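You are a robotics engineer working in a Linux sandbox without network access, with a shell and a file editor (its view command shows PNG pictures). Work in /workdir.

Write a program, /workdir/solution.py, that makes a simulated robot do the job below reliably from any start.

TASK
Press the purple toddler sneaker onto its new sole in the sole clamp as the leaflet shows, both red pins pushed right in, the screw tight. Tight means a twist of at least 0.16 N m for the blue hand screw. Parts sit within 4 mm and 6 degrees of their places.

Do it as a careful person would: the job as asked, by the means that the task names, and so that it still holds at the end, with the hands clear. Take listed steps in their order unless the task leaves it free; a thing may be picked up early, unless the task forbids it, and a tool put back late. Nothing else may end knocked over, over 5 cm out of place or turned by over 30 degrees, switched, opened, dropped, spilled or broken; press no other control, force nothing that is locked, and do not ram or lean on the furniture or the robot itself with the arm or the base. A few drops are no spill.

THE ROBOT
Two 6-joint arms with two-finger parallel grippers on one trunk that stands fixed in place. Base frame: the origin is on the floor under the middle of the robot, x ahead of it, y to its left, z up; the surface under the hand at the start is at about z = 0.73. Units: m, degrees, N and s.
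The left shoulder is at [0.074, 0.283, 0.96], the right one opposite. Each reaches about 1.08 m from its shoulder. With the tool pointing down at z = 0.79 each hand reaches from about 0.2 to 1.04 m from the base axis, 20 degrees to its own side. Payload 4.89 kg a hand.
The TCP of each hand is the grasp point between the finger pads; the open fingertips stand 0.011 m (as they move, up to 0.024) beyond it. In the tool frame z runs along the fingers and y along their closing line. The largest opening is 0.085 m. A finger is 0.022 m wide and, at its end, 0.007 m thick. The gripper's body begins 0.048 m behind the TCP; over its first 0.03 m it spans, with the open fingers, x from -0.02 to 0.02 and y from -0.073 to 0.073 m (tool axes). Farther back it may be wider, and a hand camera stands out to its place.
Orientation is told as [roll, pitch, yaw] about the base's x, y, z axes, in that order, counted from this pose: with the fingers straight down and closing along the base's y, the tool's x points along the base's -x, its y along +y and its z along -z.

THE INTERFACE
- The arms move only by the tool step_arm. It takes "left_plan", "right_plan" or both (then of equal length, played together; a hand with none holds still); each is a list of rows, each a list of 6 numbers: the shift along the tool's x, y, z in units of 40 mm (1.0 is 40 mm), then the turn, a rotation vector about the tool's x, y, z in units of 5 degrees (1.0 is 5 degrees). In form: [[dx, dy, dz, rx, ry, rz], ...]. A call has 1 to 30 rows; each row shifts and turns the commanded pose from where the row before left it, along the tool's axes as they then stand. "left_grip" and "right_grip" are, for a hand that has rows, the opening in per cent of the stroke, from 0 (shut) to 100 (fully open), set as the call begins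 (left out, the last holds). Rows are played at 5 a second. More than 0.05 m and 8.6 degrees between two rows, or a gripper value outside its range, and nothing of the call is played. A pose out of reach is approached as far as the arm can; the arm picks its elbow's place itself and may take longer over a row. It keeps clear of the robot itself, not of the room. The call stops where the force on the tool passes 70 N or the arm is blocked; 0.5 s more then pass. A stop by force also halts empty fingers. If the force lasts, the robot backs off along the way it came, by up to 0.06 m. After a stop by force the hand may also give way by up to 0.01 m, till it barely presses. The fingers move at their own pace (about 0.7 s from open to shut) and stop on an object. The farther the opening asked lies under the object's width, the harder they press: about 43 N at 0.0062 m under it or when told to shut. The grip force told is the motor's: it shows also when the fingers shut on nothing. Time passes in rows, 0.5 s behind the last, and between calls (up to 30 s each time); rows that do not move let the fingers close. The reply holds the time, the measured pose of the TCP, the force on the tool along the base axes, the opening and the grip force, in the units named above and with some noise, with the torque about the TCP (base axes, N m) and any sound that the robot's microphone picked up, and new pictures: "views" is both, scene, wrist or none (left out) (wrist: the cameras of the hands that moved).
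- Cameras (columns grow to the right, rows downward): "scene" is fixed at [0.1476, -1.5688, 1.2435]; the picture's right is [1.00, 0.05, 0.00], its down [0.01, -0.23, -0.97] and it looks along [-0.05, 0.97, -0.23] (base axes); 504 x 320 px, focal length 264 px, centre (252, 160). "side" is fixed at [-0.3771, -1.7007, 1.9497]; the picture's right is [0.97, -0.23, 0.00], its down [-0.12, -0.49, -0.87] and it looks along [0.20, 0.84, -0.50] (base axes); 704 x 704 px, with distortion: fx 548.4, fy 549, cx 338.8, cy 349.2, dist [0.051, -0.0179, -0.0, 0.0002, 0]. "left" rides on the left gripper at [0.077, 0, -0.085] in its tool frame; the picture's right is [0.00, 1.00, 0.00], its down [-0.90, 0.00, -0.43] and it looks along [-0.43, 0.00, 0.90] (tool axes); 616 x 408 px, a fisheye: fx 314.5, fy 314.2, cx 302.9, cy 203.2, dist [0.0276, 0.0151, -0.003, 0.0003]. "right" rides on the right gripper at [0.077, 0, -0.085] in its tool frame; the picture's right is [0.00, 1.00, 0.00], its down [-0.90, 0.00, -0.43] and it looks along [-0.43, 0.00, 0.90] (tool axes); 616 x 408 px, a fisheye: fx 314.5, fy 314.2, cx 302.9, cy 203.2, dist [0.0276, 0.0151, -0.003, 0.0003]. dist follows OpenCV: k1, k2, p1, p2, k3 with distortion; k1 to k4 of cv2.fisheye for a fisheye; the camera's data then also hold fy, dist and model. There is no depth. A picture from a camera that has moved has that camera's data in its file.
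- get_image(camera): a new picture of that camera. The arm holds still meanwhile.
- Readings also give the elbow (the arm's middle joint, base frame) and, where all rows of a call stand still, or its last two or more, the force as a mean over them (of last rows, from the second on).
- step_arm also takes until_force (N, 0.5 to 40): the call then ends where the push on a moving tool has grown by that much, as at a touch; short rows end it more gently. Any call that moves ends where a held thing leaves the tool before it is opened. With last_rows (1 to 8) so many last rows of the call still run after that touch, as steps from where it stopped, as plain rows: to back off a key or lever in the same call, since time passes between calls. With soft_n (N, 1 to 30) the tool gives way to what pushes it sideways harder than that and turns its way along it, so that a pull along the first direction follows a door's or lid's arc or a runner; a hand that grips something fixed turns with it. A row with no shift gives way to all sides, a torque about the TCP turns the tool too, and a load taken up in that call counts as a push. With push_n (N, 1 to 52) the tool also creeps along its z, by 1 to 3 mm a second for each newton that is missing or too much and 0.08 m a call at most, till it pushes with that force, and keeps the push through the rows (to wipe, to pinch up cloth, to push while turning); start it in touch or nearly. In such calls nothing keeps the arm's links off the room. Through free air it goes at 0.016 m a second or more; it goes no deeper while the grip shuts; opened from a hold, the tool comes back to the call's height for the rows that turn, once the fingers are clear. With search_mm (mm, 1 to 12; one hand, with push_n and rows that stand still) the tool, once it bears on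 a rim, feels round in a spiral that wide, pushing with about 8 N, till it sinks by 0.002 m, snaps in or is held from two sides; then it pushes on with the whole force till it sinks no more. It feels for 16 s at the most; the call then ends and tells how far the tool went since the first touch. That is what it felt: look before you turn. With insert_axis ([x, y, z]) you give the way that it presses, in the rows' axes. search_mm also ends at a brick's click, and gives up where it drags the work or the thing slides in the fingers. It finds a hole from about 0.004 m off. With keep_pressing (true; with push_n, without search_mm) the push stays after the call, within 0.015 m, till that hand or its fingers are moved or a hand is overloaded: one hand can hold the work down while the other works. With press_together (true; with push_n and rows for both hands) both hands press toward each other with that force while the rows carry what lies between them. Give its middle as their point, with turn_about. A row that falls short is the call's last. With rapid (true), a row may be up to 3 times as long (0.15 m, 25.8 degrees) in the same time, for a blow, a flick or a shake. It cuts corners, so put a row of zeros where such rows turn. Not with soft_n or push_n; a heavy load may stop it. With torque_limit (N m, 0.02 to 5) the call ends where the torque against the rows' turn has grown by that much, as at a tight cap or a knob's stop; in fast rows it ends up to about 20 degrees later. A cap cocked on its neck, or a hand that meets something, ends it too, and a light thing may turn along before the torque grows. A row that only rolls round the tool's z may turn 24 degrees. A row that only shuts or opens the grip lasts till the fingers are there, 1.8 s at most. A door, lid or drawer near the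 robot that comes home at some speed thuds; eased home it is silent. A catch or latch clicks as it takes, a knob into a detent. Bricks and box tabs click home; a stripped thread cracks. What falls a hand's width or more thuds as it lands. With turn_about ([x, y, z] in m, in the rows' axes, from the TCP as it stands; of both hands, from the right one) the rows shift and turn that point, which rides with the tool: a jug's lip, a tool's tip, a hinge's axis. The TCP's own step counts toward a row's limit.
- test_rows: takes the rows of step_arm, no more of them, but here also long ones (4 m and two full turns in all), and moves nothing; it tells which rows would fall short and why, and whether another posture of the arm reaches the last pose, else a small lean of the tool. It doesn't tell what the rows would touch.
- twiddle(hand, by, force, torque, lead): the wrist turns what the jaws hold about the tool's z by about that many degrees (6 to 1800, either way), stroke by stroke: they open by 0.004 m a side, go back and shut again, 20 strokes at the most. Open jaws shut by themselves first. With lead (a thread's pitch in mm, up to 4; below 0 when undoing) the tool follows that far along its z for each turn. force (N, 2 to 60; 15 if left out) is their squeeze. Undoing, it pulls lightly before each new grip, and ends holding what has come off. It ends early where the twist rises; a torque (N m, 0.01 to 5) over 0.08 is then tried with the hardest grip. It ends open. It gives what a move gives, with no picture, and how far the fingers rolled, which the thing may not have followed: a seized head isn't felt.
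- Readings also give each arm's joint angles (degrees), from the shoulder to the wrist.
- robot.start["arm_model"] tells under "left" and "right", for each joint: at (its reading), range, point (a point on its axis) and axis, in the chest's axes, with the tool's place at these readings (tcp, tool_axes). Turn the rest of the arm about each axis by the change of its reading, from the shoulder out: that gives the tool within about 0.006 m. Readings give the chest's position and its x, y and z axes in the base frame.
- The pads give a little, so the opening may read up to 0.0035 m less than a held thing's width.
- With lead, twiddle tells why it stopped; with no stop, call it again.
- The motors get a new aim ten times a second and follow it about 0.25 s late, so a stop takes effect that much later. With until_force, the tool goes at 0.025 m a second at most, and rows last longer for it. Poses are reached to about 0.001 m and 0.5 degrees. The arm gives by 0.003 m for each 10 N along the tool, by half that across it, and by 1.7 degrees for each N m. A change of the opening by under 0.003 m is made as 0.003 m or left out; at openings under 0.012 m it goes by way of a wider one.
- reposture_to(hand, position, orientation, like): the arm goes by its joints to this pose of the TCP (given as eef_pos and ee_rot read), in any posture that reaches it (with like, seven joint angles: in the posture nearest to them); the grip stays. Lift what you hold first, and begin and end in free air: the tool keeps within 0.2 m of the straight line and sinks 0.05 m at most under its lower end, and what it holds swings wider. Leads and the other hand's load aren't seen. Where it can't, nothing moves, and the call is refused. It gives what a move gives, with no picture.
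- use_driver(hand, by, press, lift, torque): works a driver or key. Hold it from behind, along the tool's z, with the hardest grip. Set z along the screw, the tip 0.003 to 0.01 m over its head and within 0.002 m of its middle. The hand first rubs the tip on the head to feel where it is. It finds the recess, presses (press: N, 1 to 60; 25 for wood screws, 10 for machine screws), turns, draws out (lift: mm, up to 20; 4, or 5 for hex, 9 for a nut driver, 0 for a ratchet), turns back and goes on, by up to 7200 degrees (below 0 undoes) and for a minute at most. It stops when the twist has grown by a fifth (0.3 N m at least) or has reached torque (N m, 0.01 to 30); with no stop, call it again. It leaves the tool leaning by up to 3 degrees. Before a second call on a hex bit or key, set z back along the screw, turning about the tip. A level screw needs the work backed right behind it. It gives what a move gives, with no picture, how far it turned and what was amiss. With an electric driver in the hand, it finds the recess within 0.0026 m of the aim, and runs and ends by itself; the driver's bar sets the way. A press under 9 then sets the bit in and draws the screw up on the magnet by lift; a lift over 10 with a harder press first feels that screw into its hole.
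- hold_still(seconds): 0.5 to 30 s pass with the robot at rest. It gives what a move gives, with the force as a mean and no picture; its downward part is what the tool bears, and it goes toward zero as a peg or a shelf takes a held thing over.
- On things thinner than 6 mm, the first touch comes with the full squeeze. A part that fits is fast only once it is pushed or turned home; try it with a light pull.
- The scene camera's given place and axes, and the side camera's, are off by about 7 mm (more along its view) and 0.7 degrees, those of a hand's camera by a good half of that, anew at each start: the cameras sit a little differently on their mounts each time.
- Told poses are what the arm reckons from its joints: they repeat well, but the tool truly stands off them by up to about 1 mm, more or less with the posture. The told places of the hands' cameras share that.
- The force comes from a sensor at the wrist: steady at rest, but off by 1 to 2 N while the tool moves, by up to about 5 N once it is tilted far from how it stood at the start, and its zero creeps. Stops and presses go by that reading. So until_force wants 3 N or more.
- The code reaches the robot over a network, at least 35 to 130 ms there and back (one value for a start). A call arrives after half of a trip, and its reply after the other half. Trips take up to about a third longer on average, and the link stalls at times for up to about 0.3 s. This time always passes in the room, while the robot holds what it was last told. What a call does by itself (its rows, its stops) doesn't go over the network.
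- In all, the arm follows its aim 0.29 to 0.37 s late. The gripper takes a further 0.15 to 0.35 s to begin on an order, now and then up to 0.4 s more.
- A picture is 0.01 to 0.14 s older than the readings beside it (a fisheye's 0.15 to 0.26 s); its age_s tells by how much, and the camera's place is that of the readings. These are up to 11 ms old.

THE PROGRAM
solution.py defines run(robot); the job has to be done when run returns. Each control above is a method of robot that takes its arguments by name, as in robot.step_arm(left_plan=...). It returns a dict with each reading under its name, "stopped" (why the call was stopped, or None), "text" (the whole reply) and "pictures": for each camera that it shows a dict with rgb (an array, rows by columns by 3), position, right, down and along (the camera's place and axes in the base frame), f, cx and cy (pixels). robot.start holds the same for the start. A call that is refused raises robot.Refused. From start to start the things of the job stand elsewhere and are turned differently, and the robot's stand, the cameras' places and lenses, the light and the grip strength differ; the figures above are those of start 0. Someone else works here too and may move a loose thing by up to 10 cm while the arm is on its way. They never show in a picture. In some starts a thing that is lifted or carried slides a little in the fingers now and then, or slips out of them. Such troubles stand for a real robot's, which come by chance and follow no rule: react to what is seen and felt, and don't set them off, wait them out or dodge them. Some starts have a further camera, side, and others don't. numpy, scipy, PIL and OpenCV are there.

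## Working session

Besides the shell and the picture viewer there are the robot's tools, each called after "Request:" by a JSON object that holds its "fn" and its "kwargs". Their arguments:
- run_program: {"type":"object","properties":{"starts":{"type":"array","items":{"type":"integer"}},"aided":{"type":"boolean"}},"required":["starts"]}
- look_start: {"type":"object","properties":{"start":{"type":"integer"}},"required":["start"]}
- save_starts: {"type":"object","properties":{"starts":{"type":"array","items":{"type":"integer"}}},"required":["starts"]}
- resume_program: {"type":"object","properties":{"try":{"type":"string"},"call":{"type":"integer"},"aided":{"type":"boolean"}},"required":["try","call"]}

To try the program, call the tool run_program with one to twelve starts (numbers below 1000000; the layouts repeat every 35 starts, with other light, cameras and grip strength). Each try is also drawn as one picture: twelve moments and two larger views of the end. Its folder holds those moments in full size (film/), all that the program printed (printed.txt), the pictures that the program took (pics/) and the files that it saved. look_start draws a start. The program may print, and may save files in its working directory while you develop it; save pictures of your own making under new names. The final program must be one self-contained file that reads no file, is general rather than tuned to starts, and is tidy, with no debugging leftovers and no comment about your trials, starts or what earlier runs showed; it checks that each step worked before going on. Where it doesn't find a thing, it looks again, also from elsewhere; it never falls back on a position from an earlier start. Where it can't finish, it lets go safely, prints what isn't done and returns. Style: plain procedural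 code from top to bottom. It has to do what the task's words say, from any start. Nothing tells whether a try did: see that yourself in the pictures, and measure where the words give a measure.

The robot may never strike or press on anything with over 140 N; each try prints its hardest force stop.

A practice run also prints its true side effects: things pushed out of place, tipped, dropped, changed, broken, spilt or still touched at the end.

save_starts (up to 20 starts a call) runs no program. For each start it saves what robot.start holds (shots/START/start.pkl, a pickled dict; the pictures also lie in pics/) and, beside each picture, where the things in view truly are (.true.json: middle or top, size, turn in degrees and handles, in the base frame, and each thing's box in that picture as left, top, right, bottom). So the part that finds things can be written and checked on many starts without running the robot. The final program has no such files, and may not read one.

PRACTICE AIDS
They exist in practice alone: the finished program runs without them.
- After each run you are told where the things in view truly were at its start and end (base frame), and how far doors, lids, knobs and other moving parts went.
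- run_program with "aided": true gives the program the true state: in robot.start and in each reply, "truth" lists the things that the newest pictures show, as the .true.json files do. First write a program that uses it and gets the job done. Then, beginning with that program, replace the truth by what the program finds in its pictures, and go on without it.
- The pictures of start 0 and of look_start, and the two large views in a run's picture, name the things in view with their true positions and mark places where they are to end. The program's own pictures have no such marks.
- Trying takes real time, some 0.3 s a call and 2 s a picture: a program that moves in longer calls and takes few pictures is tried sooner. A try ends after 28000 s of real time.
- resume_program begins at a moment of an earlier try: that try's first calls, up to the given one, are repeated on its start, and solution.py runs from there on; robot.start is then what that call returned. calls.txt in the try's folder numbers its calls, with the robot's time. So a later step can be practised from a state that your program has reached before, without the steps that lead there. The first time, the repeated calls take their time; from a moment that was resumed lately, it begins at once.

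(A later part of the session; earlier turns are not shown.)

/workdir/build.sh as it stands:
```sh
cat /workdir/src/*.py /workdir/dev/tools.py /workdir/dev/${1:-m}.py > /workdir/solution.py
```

Request:
{"fn": "run_program", "kwargs": {"starts": [112,113,114,115,116,117,118,119,120,121,122,123], "aided": false}}

```text
start 112: the program ran to its end; ended at 1170 s after 402 calls; force stops 0; side effects: none; picture: runs/035_start112/film.png
truly, at the start (base frame, m): shaped foam pad middle [0.848, 0.365, 0.735], turned 17.0 degrees; small white sole middle [0.783, 0.191, 0.735], turned 8.0 degrees; purple toddler sneaker middle [0.722, -0.163, 0.758], turned 85.0 degrees; wooden pressing block middle [0.716, -0.299, 0.765], turned 14.0 degrees; cross beam middle [0.96, 0.12, 0.745], turned -99.0 degrees; red lock pin middle [0.736, 0.007, 0.739], turned -113.0 degrees; red lock pin middle [0.632, -0.196, 0.739], turned -151.0 degrees; blue hand screw middle [0.979, -0.31, 0.742], turned -109.0 degrees
truly, at the end (base frame, m): shaped foam pad middle [0.861, -0.02, 0.751], turned -90.0 degrees; small white sole middle [0.862, -0.019, 0.761], turned -90.0 degrees; purple toddler sneaker middle [0.861, -0.02, 0.794], turned -90.0 degrees; wooden pressing block middle [0.861, 0.022, 0.809], turned -90.0 degrees; cross beam middle [0.86, -0.021, 0.869], turned -90.0 degrees; red lock pin middle [0.855, 0.099, 0.865], turned -90.0 degrees; red lock pin middle [0.855, -0.141, 0.865], turned -90.0 degrees; blue hand screw middle [0.86, 0.02, 0.881], turned 99.0 degrees; small polishing brush middle [0.74, 0.465, 0.741], turned 0.0 degrees; blue kit box inner wall middle [0.653, 0.7, 0.731], turned to 0.0 degrees (shut 90.0, open 0.0); blue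 kit box front wall middle [0.704, 0.7, 0.731], turned to -0.0 degrees (shut 90.0, open 0.0); blue kit box right side middle [0.793, 0.581, 0.731], turned to 0.0 degrees (shut 90.0, open 0.0)
truly, parts that move: blue kit box right front ear turns from 90 (shut) to 0 (open) degrees: -0 at the start, -0 to -0 on the way, -0 at the end; blue kit box inner wall turns from 90 (shut) to 0 (open) degrees: 0 at the start, 0 to 0 on the way, 0 at the end; blue kit box wall top turns from 90 (shut) to 0 (open) degrees: -0 at the start, -0 to -0 on the way, -0 at the end; blue kit box front wall turns from 90 (shut) to 0 (open) degrees: -0 at the start, -0 to -0 on the way, -0 at the end; blue kit box right side turns from 90 (shut) to 0 (open) degrees: 0 at the start, 0 to 0 on the way, 0 at the end; blue kit box right back ear turns from 90 (shut) to 0 (open) degrees: 0 at the start, 0 to 0 on the way, 0 at the end; blue kit box right lid wing turns from 90 (shut) to 0 (open) degrees: 0 at the start, 0 to 0 on the way, 0 at the end; blue kit box back wall turns from 90 (shut) to 0 (open) degrees: -0 at the start, -0 to -0 on the way, -0 at the end
Setback: the sole is no longer where it was
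Setback: the beam is no longer where it was
Done: the sneaker is pressed onto its sole, both pins are in and the screw is tight.

start 113: the program ran to its end; ended at 992 s after 338 calls; force stops 1, the hardest at 70 N; side effects: none; picture: runs/035_start113/film.png
truly, at the start (base frame, m): shaped foam pad middle [0.762, 0.351, 0.735], turned -159.0 degrees; small white sole middle [0.744, 0.175, 0.735], turned 15.0 degrees; purple toddler sneaker middle [0.754, -0.235, 0.758], turned -6.0 degrees; wooden pressing block middle [0.895, -0.219, 0.765], turned 161.0 degrees; cross beam middle [0.726, -0.029, 0.745], turned 71.0 degrees; red lock pin middle [0.602, 0.115, 0.739], turned 23.0 degrees; red lock pin middle [0.634, -0.068, 0.739], turned -5.0 degrees; blue hand screw middle [0.962, -0.327, 0.742], turned 121.0 degrees
truly, at the end (base frame, m): shaped foam pad middle [0.86, -0.02, 0.751], turned -91.0 degrees; small white sole middle [0.861, -0.019, 0.761], turned -90.0 degrees; purple toddler sneaker middle [0.86, -0.019, 0.794], turned -92.0 degrees; wooden pressing block middle [0.861, 0.021, 0.809], turned 90.0 degrees; cross beam middle [0.86, -0.021, 0.869], turned -90.0 degrees; red lock pin middle [0.855, 0.099, 0.865], turned -90.0 degrees; red lock pin middle [0.855, -0.14, 0.865], turned -90.0 degrees; blue hand screw middle [0.86, 0.02, 0.881], turned -172.0 degrees; small polishing brush middle [0.74, 0.465, 0.741], turned 0.0 degrees; blue kit box inner wall middle [0.653, 0.7, 0.731], turned to 0.0 degrees (shut 90.0, open 0.0); blue kit box front wall middle [0.704, 0.7, 0.731], turned to -0.0 degrees (shut 90.0, open 0.0); blue kit box right side middle [0.793, 0.581, 0.731], turned to 0.0 degrees (shut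 90.0, open 0.0)
truly, parts that move: blue kit box right front ear turns from 90 (shut) to 0 (open) degrees: -0 at the start, -0 to -0 on the way, -0 at the end; blue kit box inner wall turns from 90 (shut) to 0 (open) degrees: 0 at the start, 0 to 0 on the way, 0 at the end; blue kit box wall top turns from 90 (shut) to 0 (open) degrees: -0 at the start, -0 to -0 on the way, -0 at the end; blue kit box front wall turns from 90 (shut) to 0 (open) degrees: -0 at the start, -0 to -0 on the way, -0 at the end; blue kit box right side turns from 90 (shut) to 0 (open) degrees: 0 at the start, 0 to 0 on the way, 0 at the end; blue kit box right back ear turns from 90 (shut) to 0 (open) degrees: 0 at the start, 0 to 0 on the way, 0 at the end; blue kit box right lid wing turns from 90 (shut) to 0 (open) degrees: 0 at the start, 0 to 0 on the way, 0 at the end; blue kit box back wall turns from 90 (shut) to 0 (open) degrees: -0 at the start, -0 to -0 on the way, -0 at the end
Done: the sneaker is pressed onto its sole, both pins are in and the screw is tight.

start 114: the program ran to its end; ended at 1093 s after 380 calls; force stops 0; side effects: none; picture: runs/035_start114/film.png
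truly, at the start (base frame, m): shaped foam pad middle [0.76, 0.336, 0.735], turned 14.0 degrees; small white sole middle [0.791, 0.193, 0.735], turned -1.0 degrees; purple toddler sneaker middle [0.699, -0.256, 0.758], turned -140.0 degrees; wooden pressing block middle [0.885, -0.215, 0.765], turned 111.0 degrees; cross beam middle [0.712, 0.01, 0.745], turned -92.0 degrees; red lock pin middle [0.644, 0.079, 0.739], turned -115.0 degrees; red lock pin middle [0.645, -0.087, 0.739], turned -41.0 degrees; blue hand screw middle [0.831, -0.398, 0.742], turned -177.0 degrees; small polishing brush middle [0.74, 0.465, 0.741], turned 0.0 degrees; blue kit box right front ear middle [0.702, 0.581, 0.731], turned to -0.0 degrees (shut 90.0, open 0.0)
truly, at the end (base frame, m): shaped foam pad middle [0.861, -0.02, 0.751], turned -90.0 degrees; small white sole middle [0.861, -0.02, 0.761], turned -90.0 degrees; purple toddler sneaker middle [0.86, -0.02, 0.794], turned -92.0 degrees; wooden pressing block middle [0.859, 0.021, 0.809], turned 90.0 degrees; cross beam middle [0.86, -0.019, 0.869], turned -90.0 degrees; red lock pin middle [0.855, 0.1, 0.865], turned -90.0 degrees; red lock pin middle [0.855, -0.14, 0.865], turned -90.0 degrees; blue hand screw middle [0.86, 0.022, 0.881], turned 93.0 degrees; small polishing brush middle [0.74, 0.465, 0.741], turned 0.0 degrees; blue kit box right front ear middle [0.702, 0.581, 0.731], turned to -0.0 degrees (shut 90.0, open 0.0); blue kit box inner wall middle [0.653, 0.7, 0.731], turned to 0.0 degrees (shut 90.0, open 0.0); blue kit box wall top middle [0.678, 0.7, 0.731], turned to -0.0 degrees (shut 90.0, open 0.0); blue kit box front wall middle [0.704, 0.7, 0.731], turned to -0.0 degrees (shut 90.0, open 0.0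); blue kit box right side middle [0.793, 0.581, 0.731], turned to 0.0 degrees (shut 90.0, open 0.0)
truly, parts that move: blue kit box right front ear turns from 90 (shut) to 0 (open) degrees: -0 at the start, -0 to -0 on the way, -0 at the end; blue kit box inner wall turns from 90 (shut) to 0 (open) degrees: 0 at the start, 0 to 0 on the way, 0 at the end; blue kit box wall top turns from 90 (shut) to 0 (open) degrees: -0 at the start, -0 to -0 on the way, -0 at the end; blue kit box front wall turns from 90 (shut) to 0 (open) degrees: -0 at the start, -0 to -0 on the way, -0 at the end; blue kit box right side turns from 90 (shut) to 0 (open) degrees: 0 at the start, 0 to 0 on the way, 0 at the end; blue kit box right back ear turns from 90 (shut) to 0 (open) degrees: 0 at the start, 0 to 0 on the way, 0 at the end; blue kit box right lid wing turns from 90 (shut) to 0 (open) degrees: 0 at the start, 0 to 0 on the way, 0 at the end
Setback: stopped in row 6 (left hand): the held thing left the tool; the commanded pose is now the measured one
Setback: the fingers did not get round the screw
Done: the sneaker is pressed onto its sole, both pins are in and the screw is tight.

start 115: the program ran to its end; ended at 1726 s after 554 calls; force stops 0; side effects: none; picture: runs/035_start115/film.png
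truly, at the start (base frame, m): shaped foam pad middle [0.746, 0.384, 0.735], turned -179.0 degrees; small white sole middle [0.825, 0.232, 0.735], turned 22.0 degrees; purple toddler sneaker middle [0.796, -0.219, 0.758], turned 0.0 degrees; wooden pressing block middle [0.636, -0.279, 0.765], turned -67.0 degrees; cross beam middle [0.77, -0.029, 0.745], turned -94.0 degrees; red lock pin middle [0.653, 0.159, 0.739], turned -122.0 degrees; red lock pin middle [0.653, -0.106, 0.739], turned -14.0 degrees; blue hand screw middle [0.808, -0.382, 0.742], turned 117.0 degrees; small polishing brush middle [0.74, 0.465, 0.741], turned 0.0 degrees
truly, at the end (base frame, m): shaped foam pad middle [0.861, -0.019, 0.751], turned -90.0 degrees; small white sole middle [0.861, -0.02, 0.761], turned -90.0 degrees; purple toddler sneaker middle [0.861, -0.019, 0.794], turned -91.0 degrees; wooden pressing block middle [0.859, 0.022, 0.809], turned -90.0 degrees; cross beam middle [0.86, -0.021, 0.869], turned -90.0 degrees; red lock pin middle [0.855, 0.1, 0.865], turned -90.0 degrees; red lock pin middle [0.855, -0.14, 0.865], turned -90.0 degrees; blue hand screw middle [0.86, 0.02, 0.881], turned 66.0 degrees; small polishing brush middle [0.74, 0.465, 0.741], turned 0.0 degrees; blue kit box right front ear middle [0.702, 0.581, 0.731], turned to -0.0 degrees (shut 90.0, open 0.0); blue kit box inner wall middle [0.653, 0.7, 0.731], turned to 0.0 degrees (shut 90.0, open 0.0); blue kit box wall top middle [0.678, 0.7, 0.731], turned to -0.0 degrees (shut 90.0, open 0.0); blue kit box front wall middle [0.704, 0.7, 0.731], turned to -0.0 degrees (shut 90.0, open 0.0); blue kit box right side middle [0.793, 0.581, 0.731], turned to 0.0 degrees (shut 90.0, open 0.0)
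truly, parts that move: blue kit box right front ear turns from 90 (shut) to 0 (open) degrees: -0 at the start, -0 to -0 on the way, -0 at the end; blue kit box inner wall turns from 90 (shut) to 0 (open) degrees: 0 at the start, 0 to 0 on the way, 0 at the end; blue kit box wall top turns from 90 (shut) to 0 (open) degrees: -0 at the start, -0 to -0 on the way, -0 at the end; blue kit box front wall turns from 90 (shut) to 0 (open) degrees: -0 at the start, -0 to -0 on the way, -0 at the end; blue kit box right side turns from 90 (shut) to 0 (open) degrees: 0 at the start, 0 to 0 on the way, 0 at the end; blue kit box right back ear turns from 90 (shut) to 0 (open) degrees: 0 at the start, 0 to 0 on the way, 0 at the end; blue kit box right lid wing turns from 90 (shut) to 0 (open) degrees: 0 at the start, 0 to 0 on the way, 0 at the end; blue kit box back wall turns from 90 (shut) to 0 (open) degrees: -0 at the start, -0 to -0 on the way, -0 at the end
Setback: stopped in row 15 (right hand): the held thing left the tool; the commanded pose is now the measured one
Setback: stopped in row 12 (right hand): the held thing left the tool; the commanded pose is now the measured one
Setback: stopped in row 11 (right hand): the held thing left the tool; the commanded pose is now the measured one
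Setback: stopped in row 6 (right hand): the held thing left the tool; the commanded pose is now the measured one
Setback: stopped in row 6 (right hand): the held thing left the tool; the commanded pose is now the measured one
Setback: stopped in row 2 (left hand): the held thing left the tool; the commanded pose is now the measured one
Setback: the fingers did not get round the screw
Done: the sneaker is pressed onto its sole, both pins are in and the screw is tight.

start 116: the program ran to its end; ended at 956 s after 332 calls; force stops 0; side effects: none; picture: runs/035_start116/film.png
truly, at the start (base frame, m): shaped foam pad middle [0.778, 0.342, 0.735], turned -27.0 degrees; small white sole middle [0.8, 0.185, 0.735], turned 0.0 degrees; purple toddler sneaker middle [0.766, -0.251, 0.758], turned 20.0 degrees; wooden pressing block middle [0.972, -0.24, 0.765], turned 68.0 degrees; cross beam middle [0.747, -0.022, 0.745], turned -89.0 degrees; red lock pin middle [0.662, 0.033, 0.739], turned 82.0 degrees; red lock pin middle [0.662, -0.037, 0.739], turned 74.0 degrees; blue hand screw middle [1.069, -0.29, 0.742], turned -6.0 degrees; small polishing brush middle [0.74, 0.465, 0.741], turned 0.0 degrees; blue kit box right front ear middle [0.702, 0.581, 0.731], turned to -0.0 degrees (shut 90.0, open 0.0)
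truly, at the end (base frame, m): shaped foam pad middle [0.861, -0.02, 0.751], turned -90.0 degrees; small white sole middle [0.861, -0.02, 0.761], turned -90.0 degrees; purple toddler sneaker middle [0.861, -0.02, 0.794], turned -91.0 degrees; wooden pressing block middle [0.86, 0.021, 0.809], turned 90.0 degrees; cross beam middle [0.86, -0.019, 0.869], turned -90.0 degrees; red lock pin middle [0.855, 0.1, 0.865], turned -90.0 degrees; red lock pin middle [0.855, -0.139, 0.865], turned -90.0 degrees; blue hand screw middle [0.86, 0.022, 0.881], turned 70.0 degrees; small polishing brush middle [0.74, 0.465, 0.741], turned 0.0 degrees; blue kit box right front ear middle [0.702, 0.581, 0.731], turned to -0.0 degrees (shut 90.0, open 0.0); blue kit box inner wall middle [0.653, 0.7, 0.731], turned to 0.0 degrees (shut 90.0, open 0.0); blue kit box wall top middle [0.678, 0.7, 0.731], turned to -0.0 degrees (shut 90.0, open 0.0); blue kit box front wall middle [0.704, 0.7, 0.731], turned to -0.0 degrees (shut 90.0, open 0.0); blue kit box right side middle [0.793, 0.581, 0.731], turned to 0.0 degrees (shut 90.0, open 0.0)
truly, parts that move: blue kit box right front ear turns from 90 (shut) to 0 (open) degrees: -0 at the start, -0 to -0 on the way, -0 at the end; blue kit box inner wall turns from 90 (shut) to 0 (open) degrees: 0 at the start, 0 to 0 on the way, 0 at the end; blue kit box wall top turns from 90 (shut) to 0 (open) degrees: -0 at the start, -0 to -0 on the way, -0 at the end; blue kit box front wall turns from 90 (shut) to 0 (open) degrees: -0 at the start, -0 to -0 on the way, -0 at the end; blue kit box right side turns from 90 (shut) to 0 (open) degrees: 0 at the start, 0 to 0 on the way, 0 at the end; blue kit box right back ear turns from 90 (shut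) to 0 (open) degrees: 0 at the start, 0 to 0 on the way, 0 at the end; blue kit box right lid wing turns from 90 (shut) to 0 (open) degrees: 0 at the start, 0 to 0 on the way, 0 at the end
Done: the sneaker is pressed onto its sole, both pins are in and the screw is tight.

start 117: the program ran to its end; ended at 1022 s after 357 calls; force stops 0; side effects: none; picture: runs/035_start117/film.png
truly, at the start (base frame, m): shaped foam pad middle [0.786, 0.343, 0.735], turned -165.0 degrees; small white sole middle [0.884, 0.203, 0.735], turned -159.0 degrees; purple toddler sneaker middle [0.83, -0.221, 0.758], turned 4.0 degrees; wooden pressing block middle [0.684, -0.33, 0.765], turned -78.0 degrees; cross beam middle [0.682, -0.031, 0.745], turned -84.0 degrees; red lock pin middle [0.662, 0.151, 0.739], turned 71.0 degrees; red lock pin middle [0.652, -0.218, 0.739], turned -178.0 degrees; blue hand screw middle [0.997, -0.311, 0.742], turned -121.0 degrees
truly, at the end (base frame, m): shaped foam pad middle [0.861, -0.02, 0.751], turned -90.0 degrees; small white sole middle [0.86, -0.02, 0.761], turned -90.0 degrees; purple toddler sneaker middle [0.86, -0.02, 0.794], turned -92.0 degrees; wooden pressing block middle [0.859, 0.023, 0.809], turned -89.0 degrees; cross beam middle [0.86, -0.021, 0.869], turned -90.0 degrees; red lock pin middle [0.855, 0.1, 0.865], turned -90.0 degrees; red lock pin middle [0.855, -0.14, 0.865], turned -90.0 degrees; blue hand screw middle [0.86, 0.02, 0.881], turned 99.0 degrees; small polishing brush middle [0.74, 0.465, 0.741], turned 0.0 degrees; blue kit box right front ear middle [0.702, 0.581, 0.731], turned to -0.0 degrees (shut 90.0, open 0.0); blue kit box inner wall middle [0.653, 0.7,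 0.731], turned to 0.0 degrees (shut 90.0, open 0.0); blue kit box wall top middle [0.678, 0.7, 0.731], turned to -0.0 degrees (shut 90.0, open 0.0); blue kit box front wall middle [0.704, 0.7, 0.731], turned to -0.0 degrees (shut 90.0, open 0.0); blue kit box right side middle [0.793, 0.581, 0.731], turned to 0.0 degrees (shut 90.0, open 0.0)
truly, parts that move: blue kit box right front ear turns from 90 (shut) to 0 (open) degrees: -0 at the start, -0 to -0 on the way, -0 at the end; blue kit box inner wall turns from 90 (shut) to 0 (open) degrees: 0 at the start, 0 to 0 on the way, 0 at the end; blue kit box wall top turns from 90 (shut) to 0 (open) degrees: -0 at the start, -0 to -0 on the way, -0 at the end; blue kit box front wall turns from 90 (shut) to 0 (open) degrees: -0 at the start, -0 to -0 on the way, -0 at the end; blue kit box right side turns from 90 (shut) to 0 (open) degrees: 0 at the start, 0 to 0 on the way, 0 at the end; blue kit box right back ear turns from 90 (shut) to 0 (open) degrees: 0 at the start, 0 to 0 on the way, 0 at the end; blue kit box right lid wing turns from 90 (shut) to 0 (open) degrees: 0 at the start, 0 to 0 on the way, 0 at the end; blue kit box back wall turns from 90 (shut) to 0 (open) degrees: -0 at the start, -0 to -0 on the way, -0 at the end
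Setback: stopped in row 7 (right hand): the held thing left the tool; the commanded pose is now the measured one
Done: the sneaker is pressed onto its sole, both pins are in and the screw is tight.

start 118: the program ran to its end; ended at 990 s after 340 calls; force stops 0; side effects: none; picture: runs/035_start118/film.png
truly, at the start (base frame, m): shaped foam pad middle [0.959, 0.288, 0.735], turned -82.0 degrees; small white sole middle [0.8, 0.135, 0.735], turned 0.0 degrees; purple toddler sneaker middle [0.753, -0.287, 0.758], turned -10.0 degrees; wooden pressing block middle [0.652, -0.164, 0.765], turned -31.0 degrees; cross beam middle [0.746, -0.075, 0.745], turned -90.0 degrees; red lock pin middle [0.759, 0.234, 0.739], turned -107.0 degrees; red lock pin middle [0.686, -0.034, 0.739], turned -19.0 degrees; blue hand screw middle [0.776, -0.379, 0.742], turned 92.0 degrees; small polishing brush middle [0.74, 0.415, 0.741], turned 0.0 degrees
truly, at the end (base frame, m): shaped foam pad middle [0.86, -0.07, 0.751], turned -91.0 degrees; small white sole middle [0.861, -0.071, 0.761], turned -91.0 degrees; purple toddler sneaker middle [0.86, -0.069, 0.794], turned -92.0 degrees; wooden pressing block middle [0.859, -0.029, 0.809], turned -90.0 degrees; cross beam middle [0.86, -0.07, 0.869], turned -90.0 degrees; red lock pin middle [0.855, 0.05, 0.865], turned -90.0 degrees; red lock pin middle [0.855, -0.19, 0.865], turned -90.0 degrees; blue hand screw middle [0.86, -0.029, 0.881], turned 66.0 degrees; blue kit box right front ear middle [0.702, 0.531, 0.731], turned to -0.0 degrees (shut 90.0, open 0.0); blue kit box inner wall middle [0.653, 0.65, 0.731], turned to 0.0 degrees (shut 90.0, open 0.0); small polishing brush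 middle [0.74, 0.415, 0.741], turned 0.0 degrees; blue kit box wall top middle [0.678, 0.65, 0.731], turned to -0.0 degrees (shut 90.0, open 0.0); blue kit box front wall middle [0.704, 0.65, 0.731], turned to -0.0 degrees (shut 90.0, open 0.0); blue kit box right side middle [0.793, 0.531, 0.731], turned to 0.0 degrees (shut 90.0, open 0.0); blue kit box middle [0.793, 0.65, 0.731], turned -90.0 degrees; blue kit box left front ear middle [0.702, 0.769, 0.731], turned to -0.0 degrees (shut 90.0, open 0.0)
truly, parts that move: blue kit box right front ear turns from 90 (shut) to 0 (open) degrees: -0 at the start, -0 to -0 on the way, -0 at the end; blue kit box inner wall turns from 90 (shut) to 0 (open) degrees: 0 at the start, 0 to 0 on the way, 0 at the end; blue kit box wall top turns from 90 (shut) to 0 (open) degrees: -0 at the start, -0 to -0 on the way, -0 at the end; blue kit box front wall turns from 90 (shut) to 0 (open) degrees: -0 at the start, -0 to -0 on the way, -0 at the end; blue kit box right side turns from 90 (shut) to 0 (open) degrees: 0 at the start, 0 to 0 on the way, 0 at the end; blue kit box left front ear turns from 90 (shut) to 0 (open) degrees: -0 at the start, -0 to -0 on the way, -0 at the end; blue kit box right back ear turns from 90 (shut) to 0 (open) degrees: 0 at the start, 0 to 0 on the way, 0 at the end; blue kit box right lid wing turns from 90 (shut) to 0 (open) degrees: 0 at the start, 0 to 0 on the way, 0 at the end
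Done: the sneaker is pressed onto its sole, both pins are in and the screw is tight.

start 119: the program ran to its end; ended at 960 s after 340 calls; force stops 0; side effects: none; picture: runs/035_start119/film.png
truly, at the start (base frame, m): shaped foam pad middle [0.916, 0.352, 0.735], turned -1.0 degrees; small white sole middle [0.856, 0.193, 0.735], turned -8.0 degrees; purple toddler sneaker middle [0.798, -0.278, 0.758], turned -69.0 degrees; wooden pressing block middle [0.96, -0.155, 0.765], turned 19.0 degrees; cross beam middle [0.678, -0.038, 0.745], turned 85.0 degrees; red lock pin middle [0.749, 0.056, 0.739], turned 149.0 degrees; red lock pin middle [0.659, -0.278, 0.739], turned -145.0 degrees; blue hand screw middle [0.977, -0.279, 0.742], turned 14.0 degrees
truly, at the end (base frame, m): shaped foam pad middle [0.86, -0.02, 0.751], turned -91.0 degrees; small white sole middle [0.861, -0.019, 0.761], turned -90.0 degrees; purple toddler sneaker middle [0.861, -0.02, 0.794], turned -92.0 degrees; wooden pressing block middle [0.86, 0.02, 0.809], turned 91.0 degrees; cross beam middle [0.86, -0.019, 0.869], turned -90.0 degrees; red lock pin middle [0.855, 0.1, 0.865], turned -90.0 degrees; red lock pin middle [0.855, -0.14, 0.865], turned -90.0 degrees; blue hand screw middle [0.86, 0.022, 0.881], turned 67.0 degrees; small polishing brush middle [0.74, 0.465, 0.741], turned 0.0 degrees; blue kit box right front ear middle [0.702, 0.581, 0.731], turned to -0.0 degrees (shut 90.0, open 0.0); blue kit box inner wall middle [0.653, 0.7, 0.731], turned to 0.0 degrees (shut 90.0, open 0.0); blue kit box front wall middle [0.704, 0.7, 0.731], turned to -0.0 degrees (shut 90.0, open 0.0); blue kit box right side middle [0.793, 0.581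, 0.731], turned to 0.0 degrees (shut 90.0, open 0.0)
truly, parts that move: blue kit box right front ear turns from 90 (shut) to 0 (open) degrees: -0 at the start, -0 to -0 on the way, -0 at the end; blue kit box inner wall turns from 90 (shut) to 0 (open) degrees: 0 at the start, 0 to 0 on the way, 0 at the end; blue kit box wall top turns from 90 (shut) to 0 (open) degrees: -0 at the start, -0 to -0 on the way, -0 at the end; blue kit box front wall turns from 90 (shut) to 0 (open) degrees: -0 at the start, -0 to -0 on the way, -0 at the end; blue kit box right side turns from 90 (shut) to 0 (open) degrees: 0 at the start, 0 to 0 on the way, 0 at the end; blue kit box right back ear turns from 90 (shut) to 0 (open) degrees: 0 at the start, 0 to 0 on the way, 0 at the end; blue kit box right lid wing turns from 90 (shut) to 0 (open) degrees: 0 at the start, 0 to 0 on the way, 0 at the end; blue kit box back wall turns from 90 (shut) to 0 (open) degrees: -0 at the start, -0 to -0 on the way, -0 at the end
Done: the sneaker is pressed onto its sole, both pins are in and the screw is tight.

start 120: the program ran to its end; ended at 981 s after 338 calls; force stops 0; side effects: none; picture: runs/035_start120/film.png
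truly, at the start (base frame, m): shaped foam pad middle [0.91, 0.417, 0.735], turned 18.0 degrees; small white sole middle [0.807, 0.174, 0.735], turned 7.0 degrees; purple toddler sneaker middle [0.766, -0.21, 0.758], turned 173.0 degrees; wooden pressing block middle [0.736, -0.313, 0.765], turned -48.0 degrees; cross beam middle [0.808, 0.268, 0.745], turned 174.0 degrees; red lock pin middle [0.646, 0.18, 0.739], turned 3.0 degrees; red lock pin middle [0.7, -0.038, 0.739], turned -142.0 degrees; blue hand screw middle [0.989, -0.143, 0.742], turned 173.0 degrees
truly, at the end (base frame, m): shaped foam pad middle [0.86, -0.019, 0.751], turned -91.0 degrees; small white sole middle [0.86, -0.02, 0.761], turned -90.0 degrees; purple toddler sneaker middle [0.86, -0.02, 0.794], turned -92.0 degrees; wooden pressing block middle [0.86, 0.02, 0.809], turned -89.0 degrees; cross beam middle [0.86, -0.021, 0.869], turned -90.0 degrees; red lock pin middle [0.855, 0.099, 0.865], turned -90.0 degrees; red lock pin middle [0.855, -0.141, 0.865], turned -90.0 degrees; blue hand screw middle [0.86, 0.02, 0.881], turned 103.0 degrees; small polishing brush middle [0.74, 0.465, 0.741], turned 0.0 degrees; blue kit box right front ear middle [0.702, 0.581, 0.731], turned to -0.0 degrees (shut 90.0, open 0.0); blue kit box inner wall middle [0.653, 0.7, 0.731], turned to 0.0 degrees (shut 90.0, open 0.0); blue kit box wall top middle [0.678, 0.7, 0.731], turned to -0.0 degrees (shut 90.0, open 0.0); blue kit box front wall middle [0.704, 0.7, 0.731], turned to -0.0 degrees (shut 90.0, open 0.0); blue kit box right side middle [0.793, 0.581, 0.731], turned to 0.0 degrees (shut 90.0, open 0.0)
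truly, parts that move: blue kit box right front ear turns from 90 (shut) to 0 (open) degrees: -0 at the start, -0 to -0 on the way, -0 at the end; blue kit box inner wall turns from 90 (shut) to 0 (open) degrees: 0 at the start, 0 to 0 on the way, 0 at the end; blue kit box wall top turns from 90 (shut) to 0 (open) degrees: -0 at the start, -0 to -0 on the way, -0 at the end; blue kit box front wall turns from 90 (shut) to 0 (open) degrees: -0 at the start, -0 to -0 on the way, -0 at the end; blue kit box right side turns from 90 (shut) to 0 (open) degrees: 0 at the start, 0 to 0 on the way, 0 at the end; blue kit box right back ear turns from 90 (shut) to 0 (open) degrees: 0 at the start, 0 to 0 on the way, 0 at the end; blue kit box right lid wing turns from 90 (shut) to 0 (open) degrees: 0 at the start, 0 to 0 on the way, 0 at the end; blue kit box back wall turns from 90 (shut) to 0 (open) degrees: -0 at the start, -0 to -0 on the way, -0 at the end
Done: the sneaker is pressed onto its sole, both pins are in and the screw is tight.

start 121: the program ran to its end; ended at 1012 s after 339 calls; force stops 0; side effects: none; picture: runs/035_start121/film.png
truly, at the start (base frame, m): shaped foam pad middle [0.856, 0.342, 0.735], turned -178.0 degrees; small white sole middle [0.882, 0.2, 0.735], turned -8.0 degrees; purple toddler sneaker middle [0.788, -0.213, 0.758], turned 2.0 degrees; wooden pressing block middle [0.962, -0.134, 0.765], turned 95.0 degrees; cross beam middle [0.74, -0.019, 0.745], turned -82.0 degrees; red lock pin middle [0.652, -0.056, 0.739], turned -118.0 degrees; red lock pin middle [0.662, -0.358, 0.739], turned -154.0 degrees; blue hand screw middle [0.777, -0.319, 0.742], turned 67.0 degrees
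truly, at the end (base frame, m): shaped foam pad middle [0.86, -0.021, 0.751], turned -91.0 degrees; small white sole middle [0.86, -0.019, 0.761], turned -90.0 degrees; purple toddler sneaker middle [0.86, -0.02, 0.794], turned -91.0 degrees; wooden pressing block middle [0.859, 0.022, 0.809], turned 90.0 degrees; cross beam middle [0.86, -0.02, 0.869], turned -90.0 degrees; red lock pin middle [0.855, -0.14, 0.865], turned -90.0 degrees; red lock pin middle [0.856, 0.1, 0.865], turned -90.0 degrees; blue hand screw middle [0.86, 0.021, 0.881], turned 67.0 degrees; small polishing brush middle [0.74, 0.465, 0.741], turned 0.0 degrees; blue kit box front wall middle [0.704, 0.7, 0.731], turned to -0.0 degrees (shut 90.0, open 0.0); blue kit box right side middle [0.793, 0.581, 0.731], turned to 0.0 degrees (shut 90.0, open 0.0)
truly, parts that move: blue kit box right front ear turns from 90 (shut) to 0 (open) degrees: -0 at the start, -0 to -0 on the way, -0 at the end; blue kit box inner wall turns from 90 (shut) to 0 (open) degrees: 0 at the start, 0 to 0 on the way, 0 at the end; blue kit box wall top turns from 90 (shut) to 0 (open) degrees: -0 at the start, -0 to -0 on the way, -0 at the end; blue kit box front wall turns from 90 (shut) to 0 (open) degrees: -0 at the start, -0 to -0 on the way, -0 at the end; blue kit box right side turns from 90 (shut) to 0 (open) degrees: 0 at the start, 0 to 0 on the way, 0 at the end; blue kit box right back ear turns from 90 (shut) to 0 (open) degrees: 0 at the start, 0 to 0 on the way, 0 at the end; blue kit box right lid wing turns from 90 (shut) to 0 (open) degrees: 0 at the start, 0 to 0 on the way, 0 at the end; blue kit box back wall turns from 90 (shut) to 0 (open) degrees: -0 at the start, -0 to -0 on the way, -0 at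 the end
Done: the sneaker is pressed onto its sole, both pins are in and the screw is tight.

start 122: the program ran to its end; ended at 1017 s after 358 calls; force stops 0; side effects: none; picture: runs/035_start122/film.png
truly, at the start (base frame, m): shaped foam pad middle [0.776, 0.35, 0.735], turned -150.0 degrees; small white sole middle [0.947, 0.215, 0.735], turned -5.0 degrees; purple toddler sneaker middle [0.805, -0.232, 0.758], turned 3.0 degrees; wooden pressing block middle [0.985, -0.11, 0.765], turned -128.0 degrees; cross beam middle [0.697, -0.034, 0.745], turned 68.0 degrees; red lock pin middle [0.734, 0.204, 0.739], turned -144.0 degrees; red lock pin middle [0.653, -0.21, 0.739], turned -70.0 degrees; blue hand screw middle [0.976, -0.26, 0.742], turned 85.0 degrees
truly, at the end (base frame, m): shaped foam pad middle [0.86, -0.019, 0.751], turned -91.0 degrees; small white sole middle [0.86, -0.02, 0.761], turned -90.0 degrees; purple toddler sneaker middle [0.861, -0.02, 0.794], turned -91.0 degrees; wooden pressing block middle [0.859, 0.021, 0.809], turned -89.0 degrees; cross beam middle [0.86, -0.019, 0.869], turned -90.0 degrees; red lock pin middle [0.855, 0.1, 0.865], turned -90.0 degrees; red lock pin middle [0.855, -0.14, 0.865], turned -90.0 degrees; blue hand screw middle [0.86, 0.022, 0.881], turned 65.0 degrees; small polishing brush middle [0.74, 0.465, 0.741], turned 0.0 degrees; blue kit box right front ear middle [0.702, 0.581, 0.731], turned to -0.0 degrees (shut 90.0, open 0.0); blue kit box inner wall middle [0.653, 0.7, 0.731], turned to 0.0 degrees (shut 90.0, open 0.0); blue kit box wall top middle [0.678, 0.7, 0.731], turned to -0.0 degrees (shut 90.0, open 0.0); blue kit box front wall middle [0.704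, 0.7, 0.731], turned to -0.0 degrees (shut 90.0, open 0.0); blue kit box right side middle [0.793, 0.581, 0.731], turned to 0.0 degrees (shut 90.0, open 0.0)
truly, parts that move: blue kit box right front ear turns from 90 (shut) to 0 (open) degrees: -0 at the start, -0 to -0 on the way, -0 at the end; blue kit box inner wall turns from 90 (shut) to 0 (open) degrees: 0 at the start, 0 to 0 on the way, 0 at the end; blue kit box wall top turns from 90 (shut) to 0 (open) degrees: -0 at the start, -0 to -0 on the way, -0 at the end; blue kit box front wall turns from 90 (shut) to 0 (open) degrees: -0 at the start, -0 to -0 on the way, -0 at the end; blue kit box right side turns from 90 (shut) to 0 (open) degrees: 0 at the start, 0 to 0 on the way, 0 at the end; blue kit box right back ear turns from 90 (shut) to 0 (open) degrees: 0 at the start, 0 to 0 on the way, 0 at the end; blue kit box right lid wing turns from 90 (shut) to 0 (open) degrees: 0 at the start, 0 to 0 on the way, 0 at the end; blue kit box back wall turns from 90 (shut) to 0 (open) degrees: -0 at the start, -0 to -0 on the way, -0 at the end
Setback: stopped in row 4 (right hand): the held thing left the tool; the commanded pose is now the measured one
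Done: the sneaker is pressed onto its sole, both pins are in and the screw is tight.

start 123: the program ran to its end; ended at 996 s after 337 calls; force stops 0; side effects: none; picture: runs/035_start123/film.png
truly, at the start (base frame, m): shaped foam pad middle [0.73, 0.271, 0.735], turned 6.0 degrees; small white sole middle [0.747, 0.173, 0.735], turned 2.0 degrees; purple toddler sneaker middle [0.794, -0.246, 0.758], turned 2.0 degrees; wooden pressing block middle [0.684, -0.094, 0.765], turned -22.0 degrees; cross beam middle [0.757, -0.017, 0.745], turned -92.0 degrees; red lock pin middle [0.652, 0.036, 0.739], turned 82.0 degrees; red lock pin middle [0.697, -0.347, 0.739], turned 62.0 degrees; blue hand screw middle [0.864, -0.358, 0.742], turned -125.0 degrees
truly, at the end (base frame, m): shaped foam pad middle [0.86, -0.02, 0.751], turned -90.0 degrees; small white sole middle [0.861, -0.02, 0.761], turned -90.0 degrees; purple toddler sneaker middle [0.86, -0.02, 0.794], turned -92.0 degrees; wooden pressing block middle [0.859, 0.021, 0.809], turned -89.0 degrees; cross beam middle [0.86, -0.02, 0.869], turned -90.0 degrees; red lock pin middle [0.856, 0.1, 0.865], turned -90.0 degrees; red lock pin middle [0.855, -0.14, 0.865], turned -90.0 degrees; blue hand screw middle [0.86, 0.021, 0.881], turned 97.0 degrees; small polishing brush middle [0.74, 0.465, 0.741], turned 0.0 degrees; blue kit box right front ear middle [0.702, 0.581, 0.731], turned to -0.0 degrees (shut 90.0, open 0.0); blue kit box inner wall middle [0.653, 0.7, 0.731], turned to 0.0 degrees (shut 90.0, open 0.0); blue kit box wall top middle [0.678, 0.7, 0.731], turned to -0.0 degrees (shut 90.0, open 0.0); blue kit box front wall middle [0.704, 0.7, 0.731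], turned to -0.0 degrees (shut 90.0, open 0.0); blue kit box right side middle [0.793, 0.581, 0.731], turned to 0.0 degrees (shut 90.0, open 0.0)
truly, parts that move: blue kit box right front ear turns from 90 (shut) to 0 (open) degrees: -0 at the start, -0 to -0 on the way, -0 at the end; blue kit box inner wall turns from 90 (shut) to 0 (open) degrees: 0 at the start, 0 to 0 on the way, 0 at the end; blue kit box wall top turns from 90 (shut) to 0 (open) degrees: -0 at the start, -0 to -0 on the way, -0 at the end; blue kit box front wall turns from 90 (shut) to 0 (open) degrees: -0 at the start, -0 to -0 on the way, -0 at the end; blue kit box right side turns from 90 (shut) to 0 (open) degrees: 0 at the start, 0 to 0 on the way, 0 at the end; blue kit box right back ear turns from 90 (shut) to 0 (open) degrees: 0 at the start, 0 to 0 on the way, 0 at the end; blue kit box right lid wing turns from 90 (shut) to 0 (open) degrees: 0 at the start, 0 to 0 on the way, 0 at the end
Done: the sneaker is pressed onto its sole, both pins are in and the screw is tight.
```

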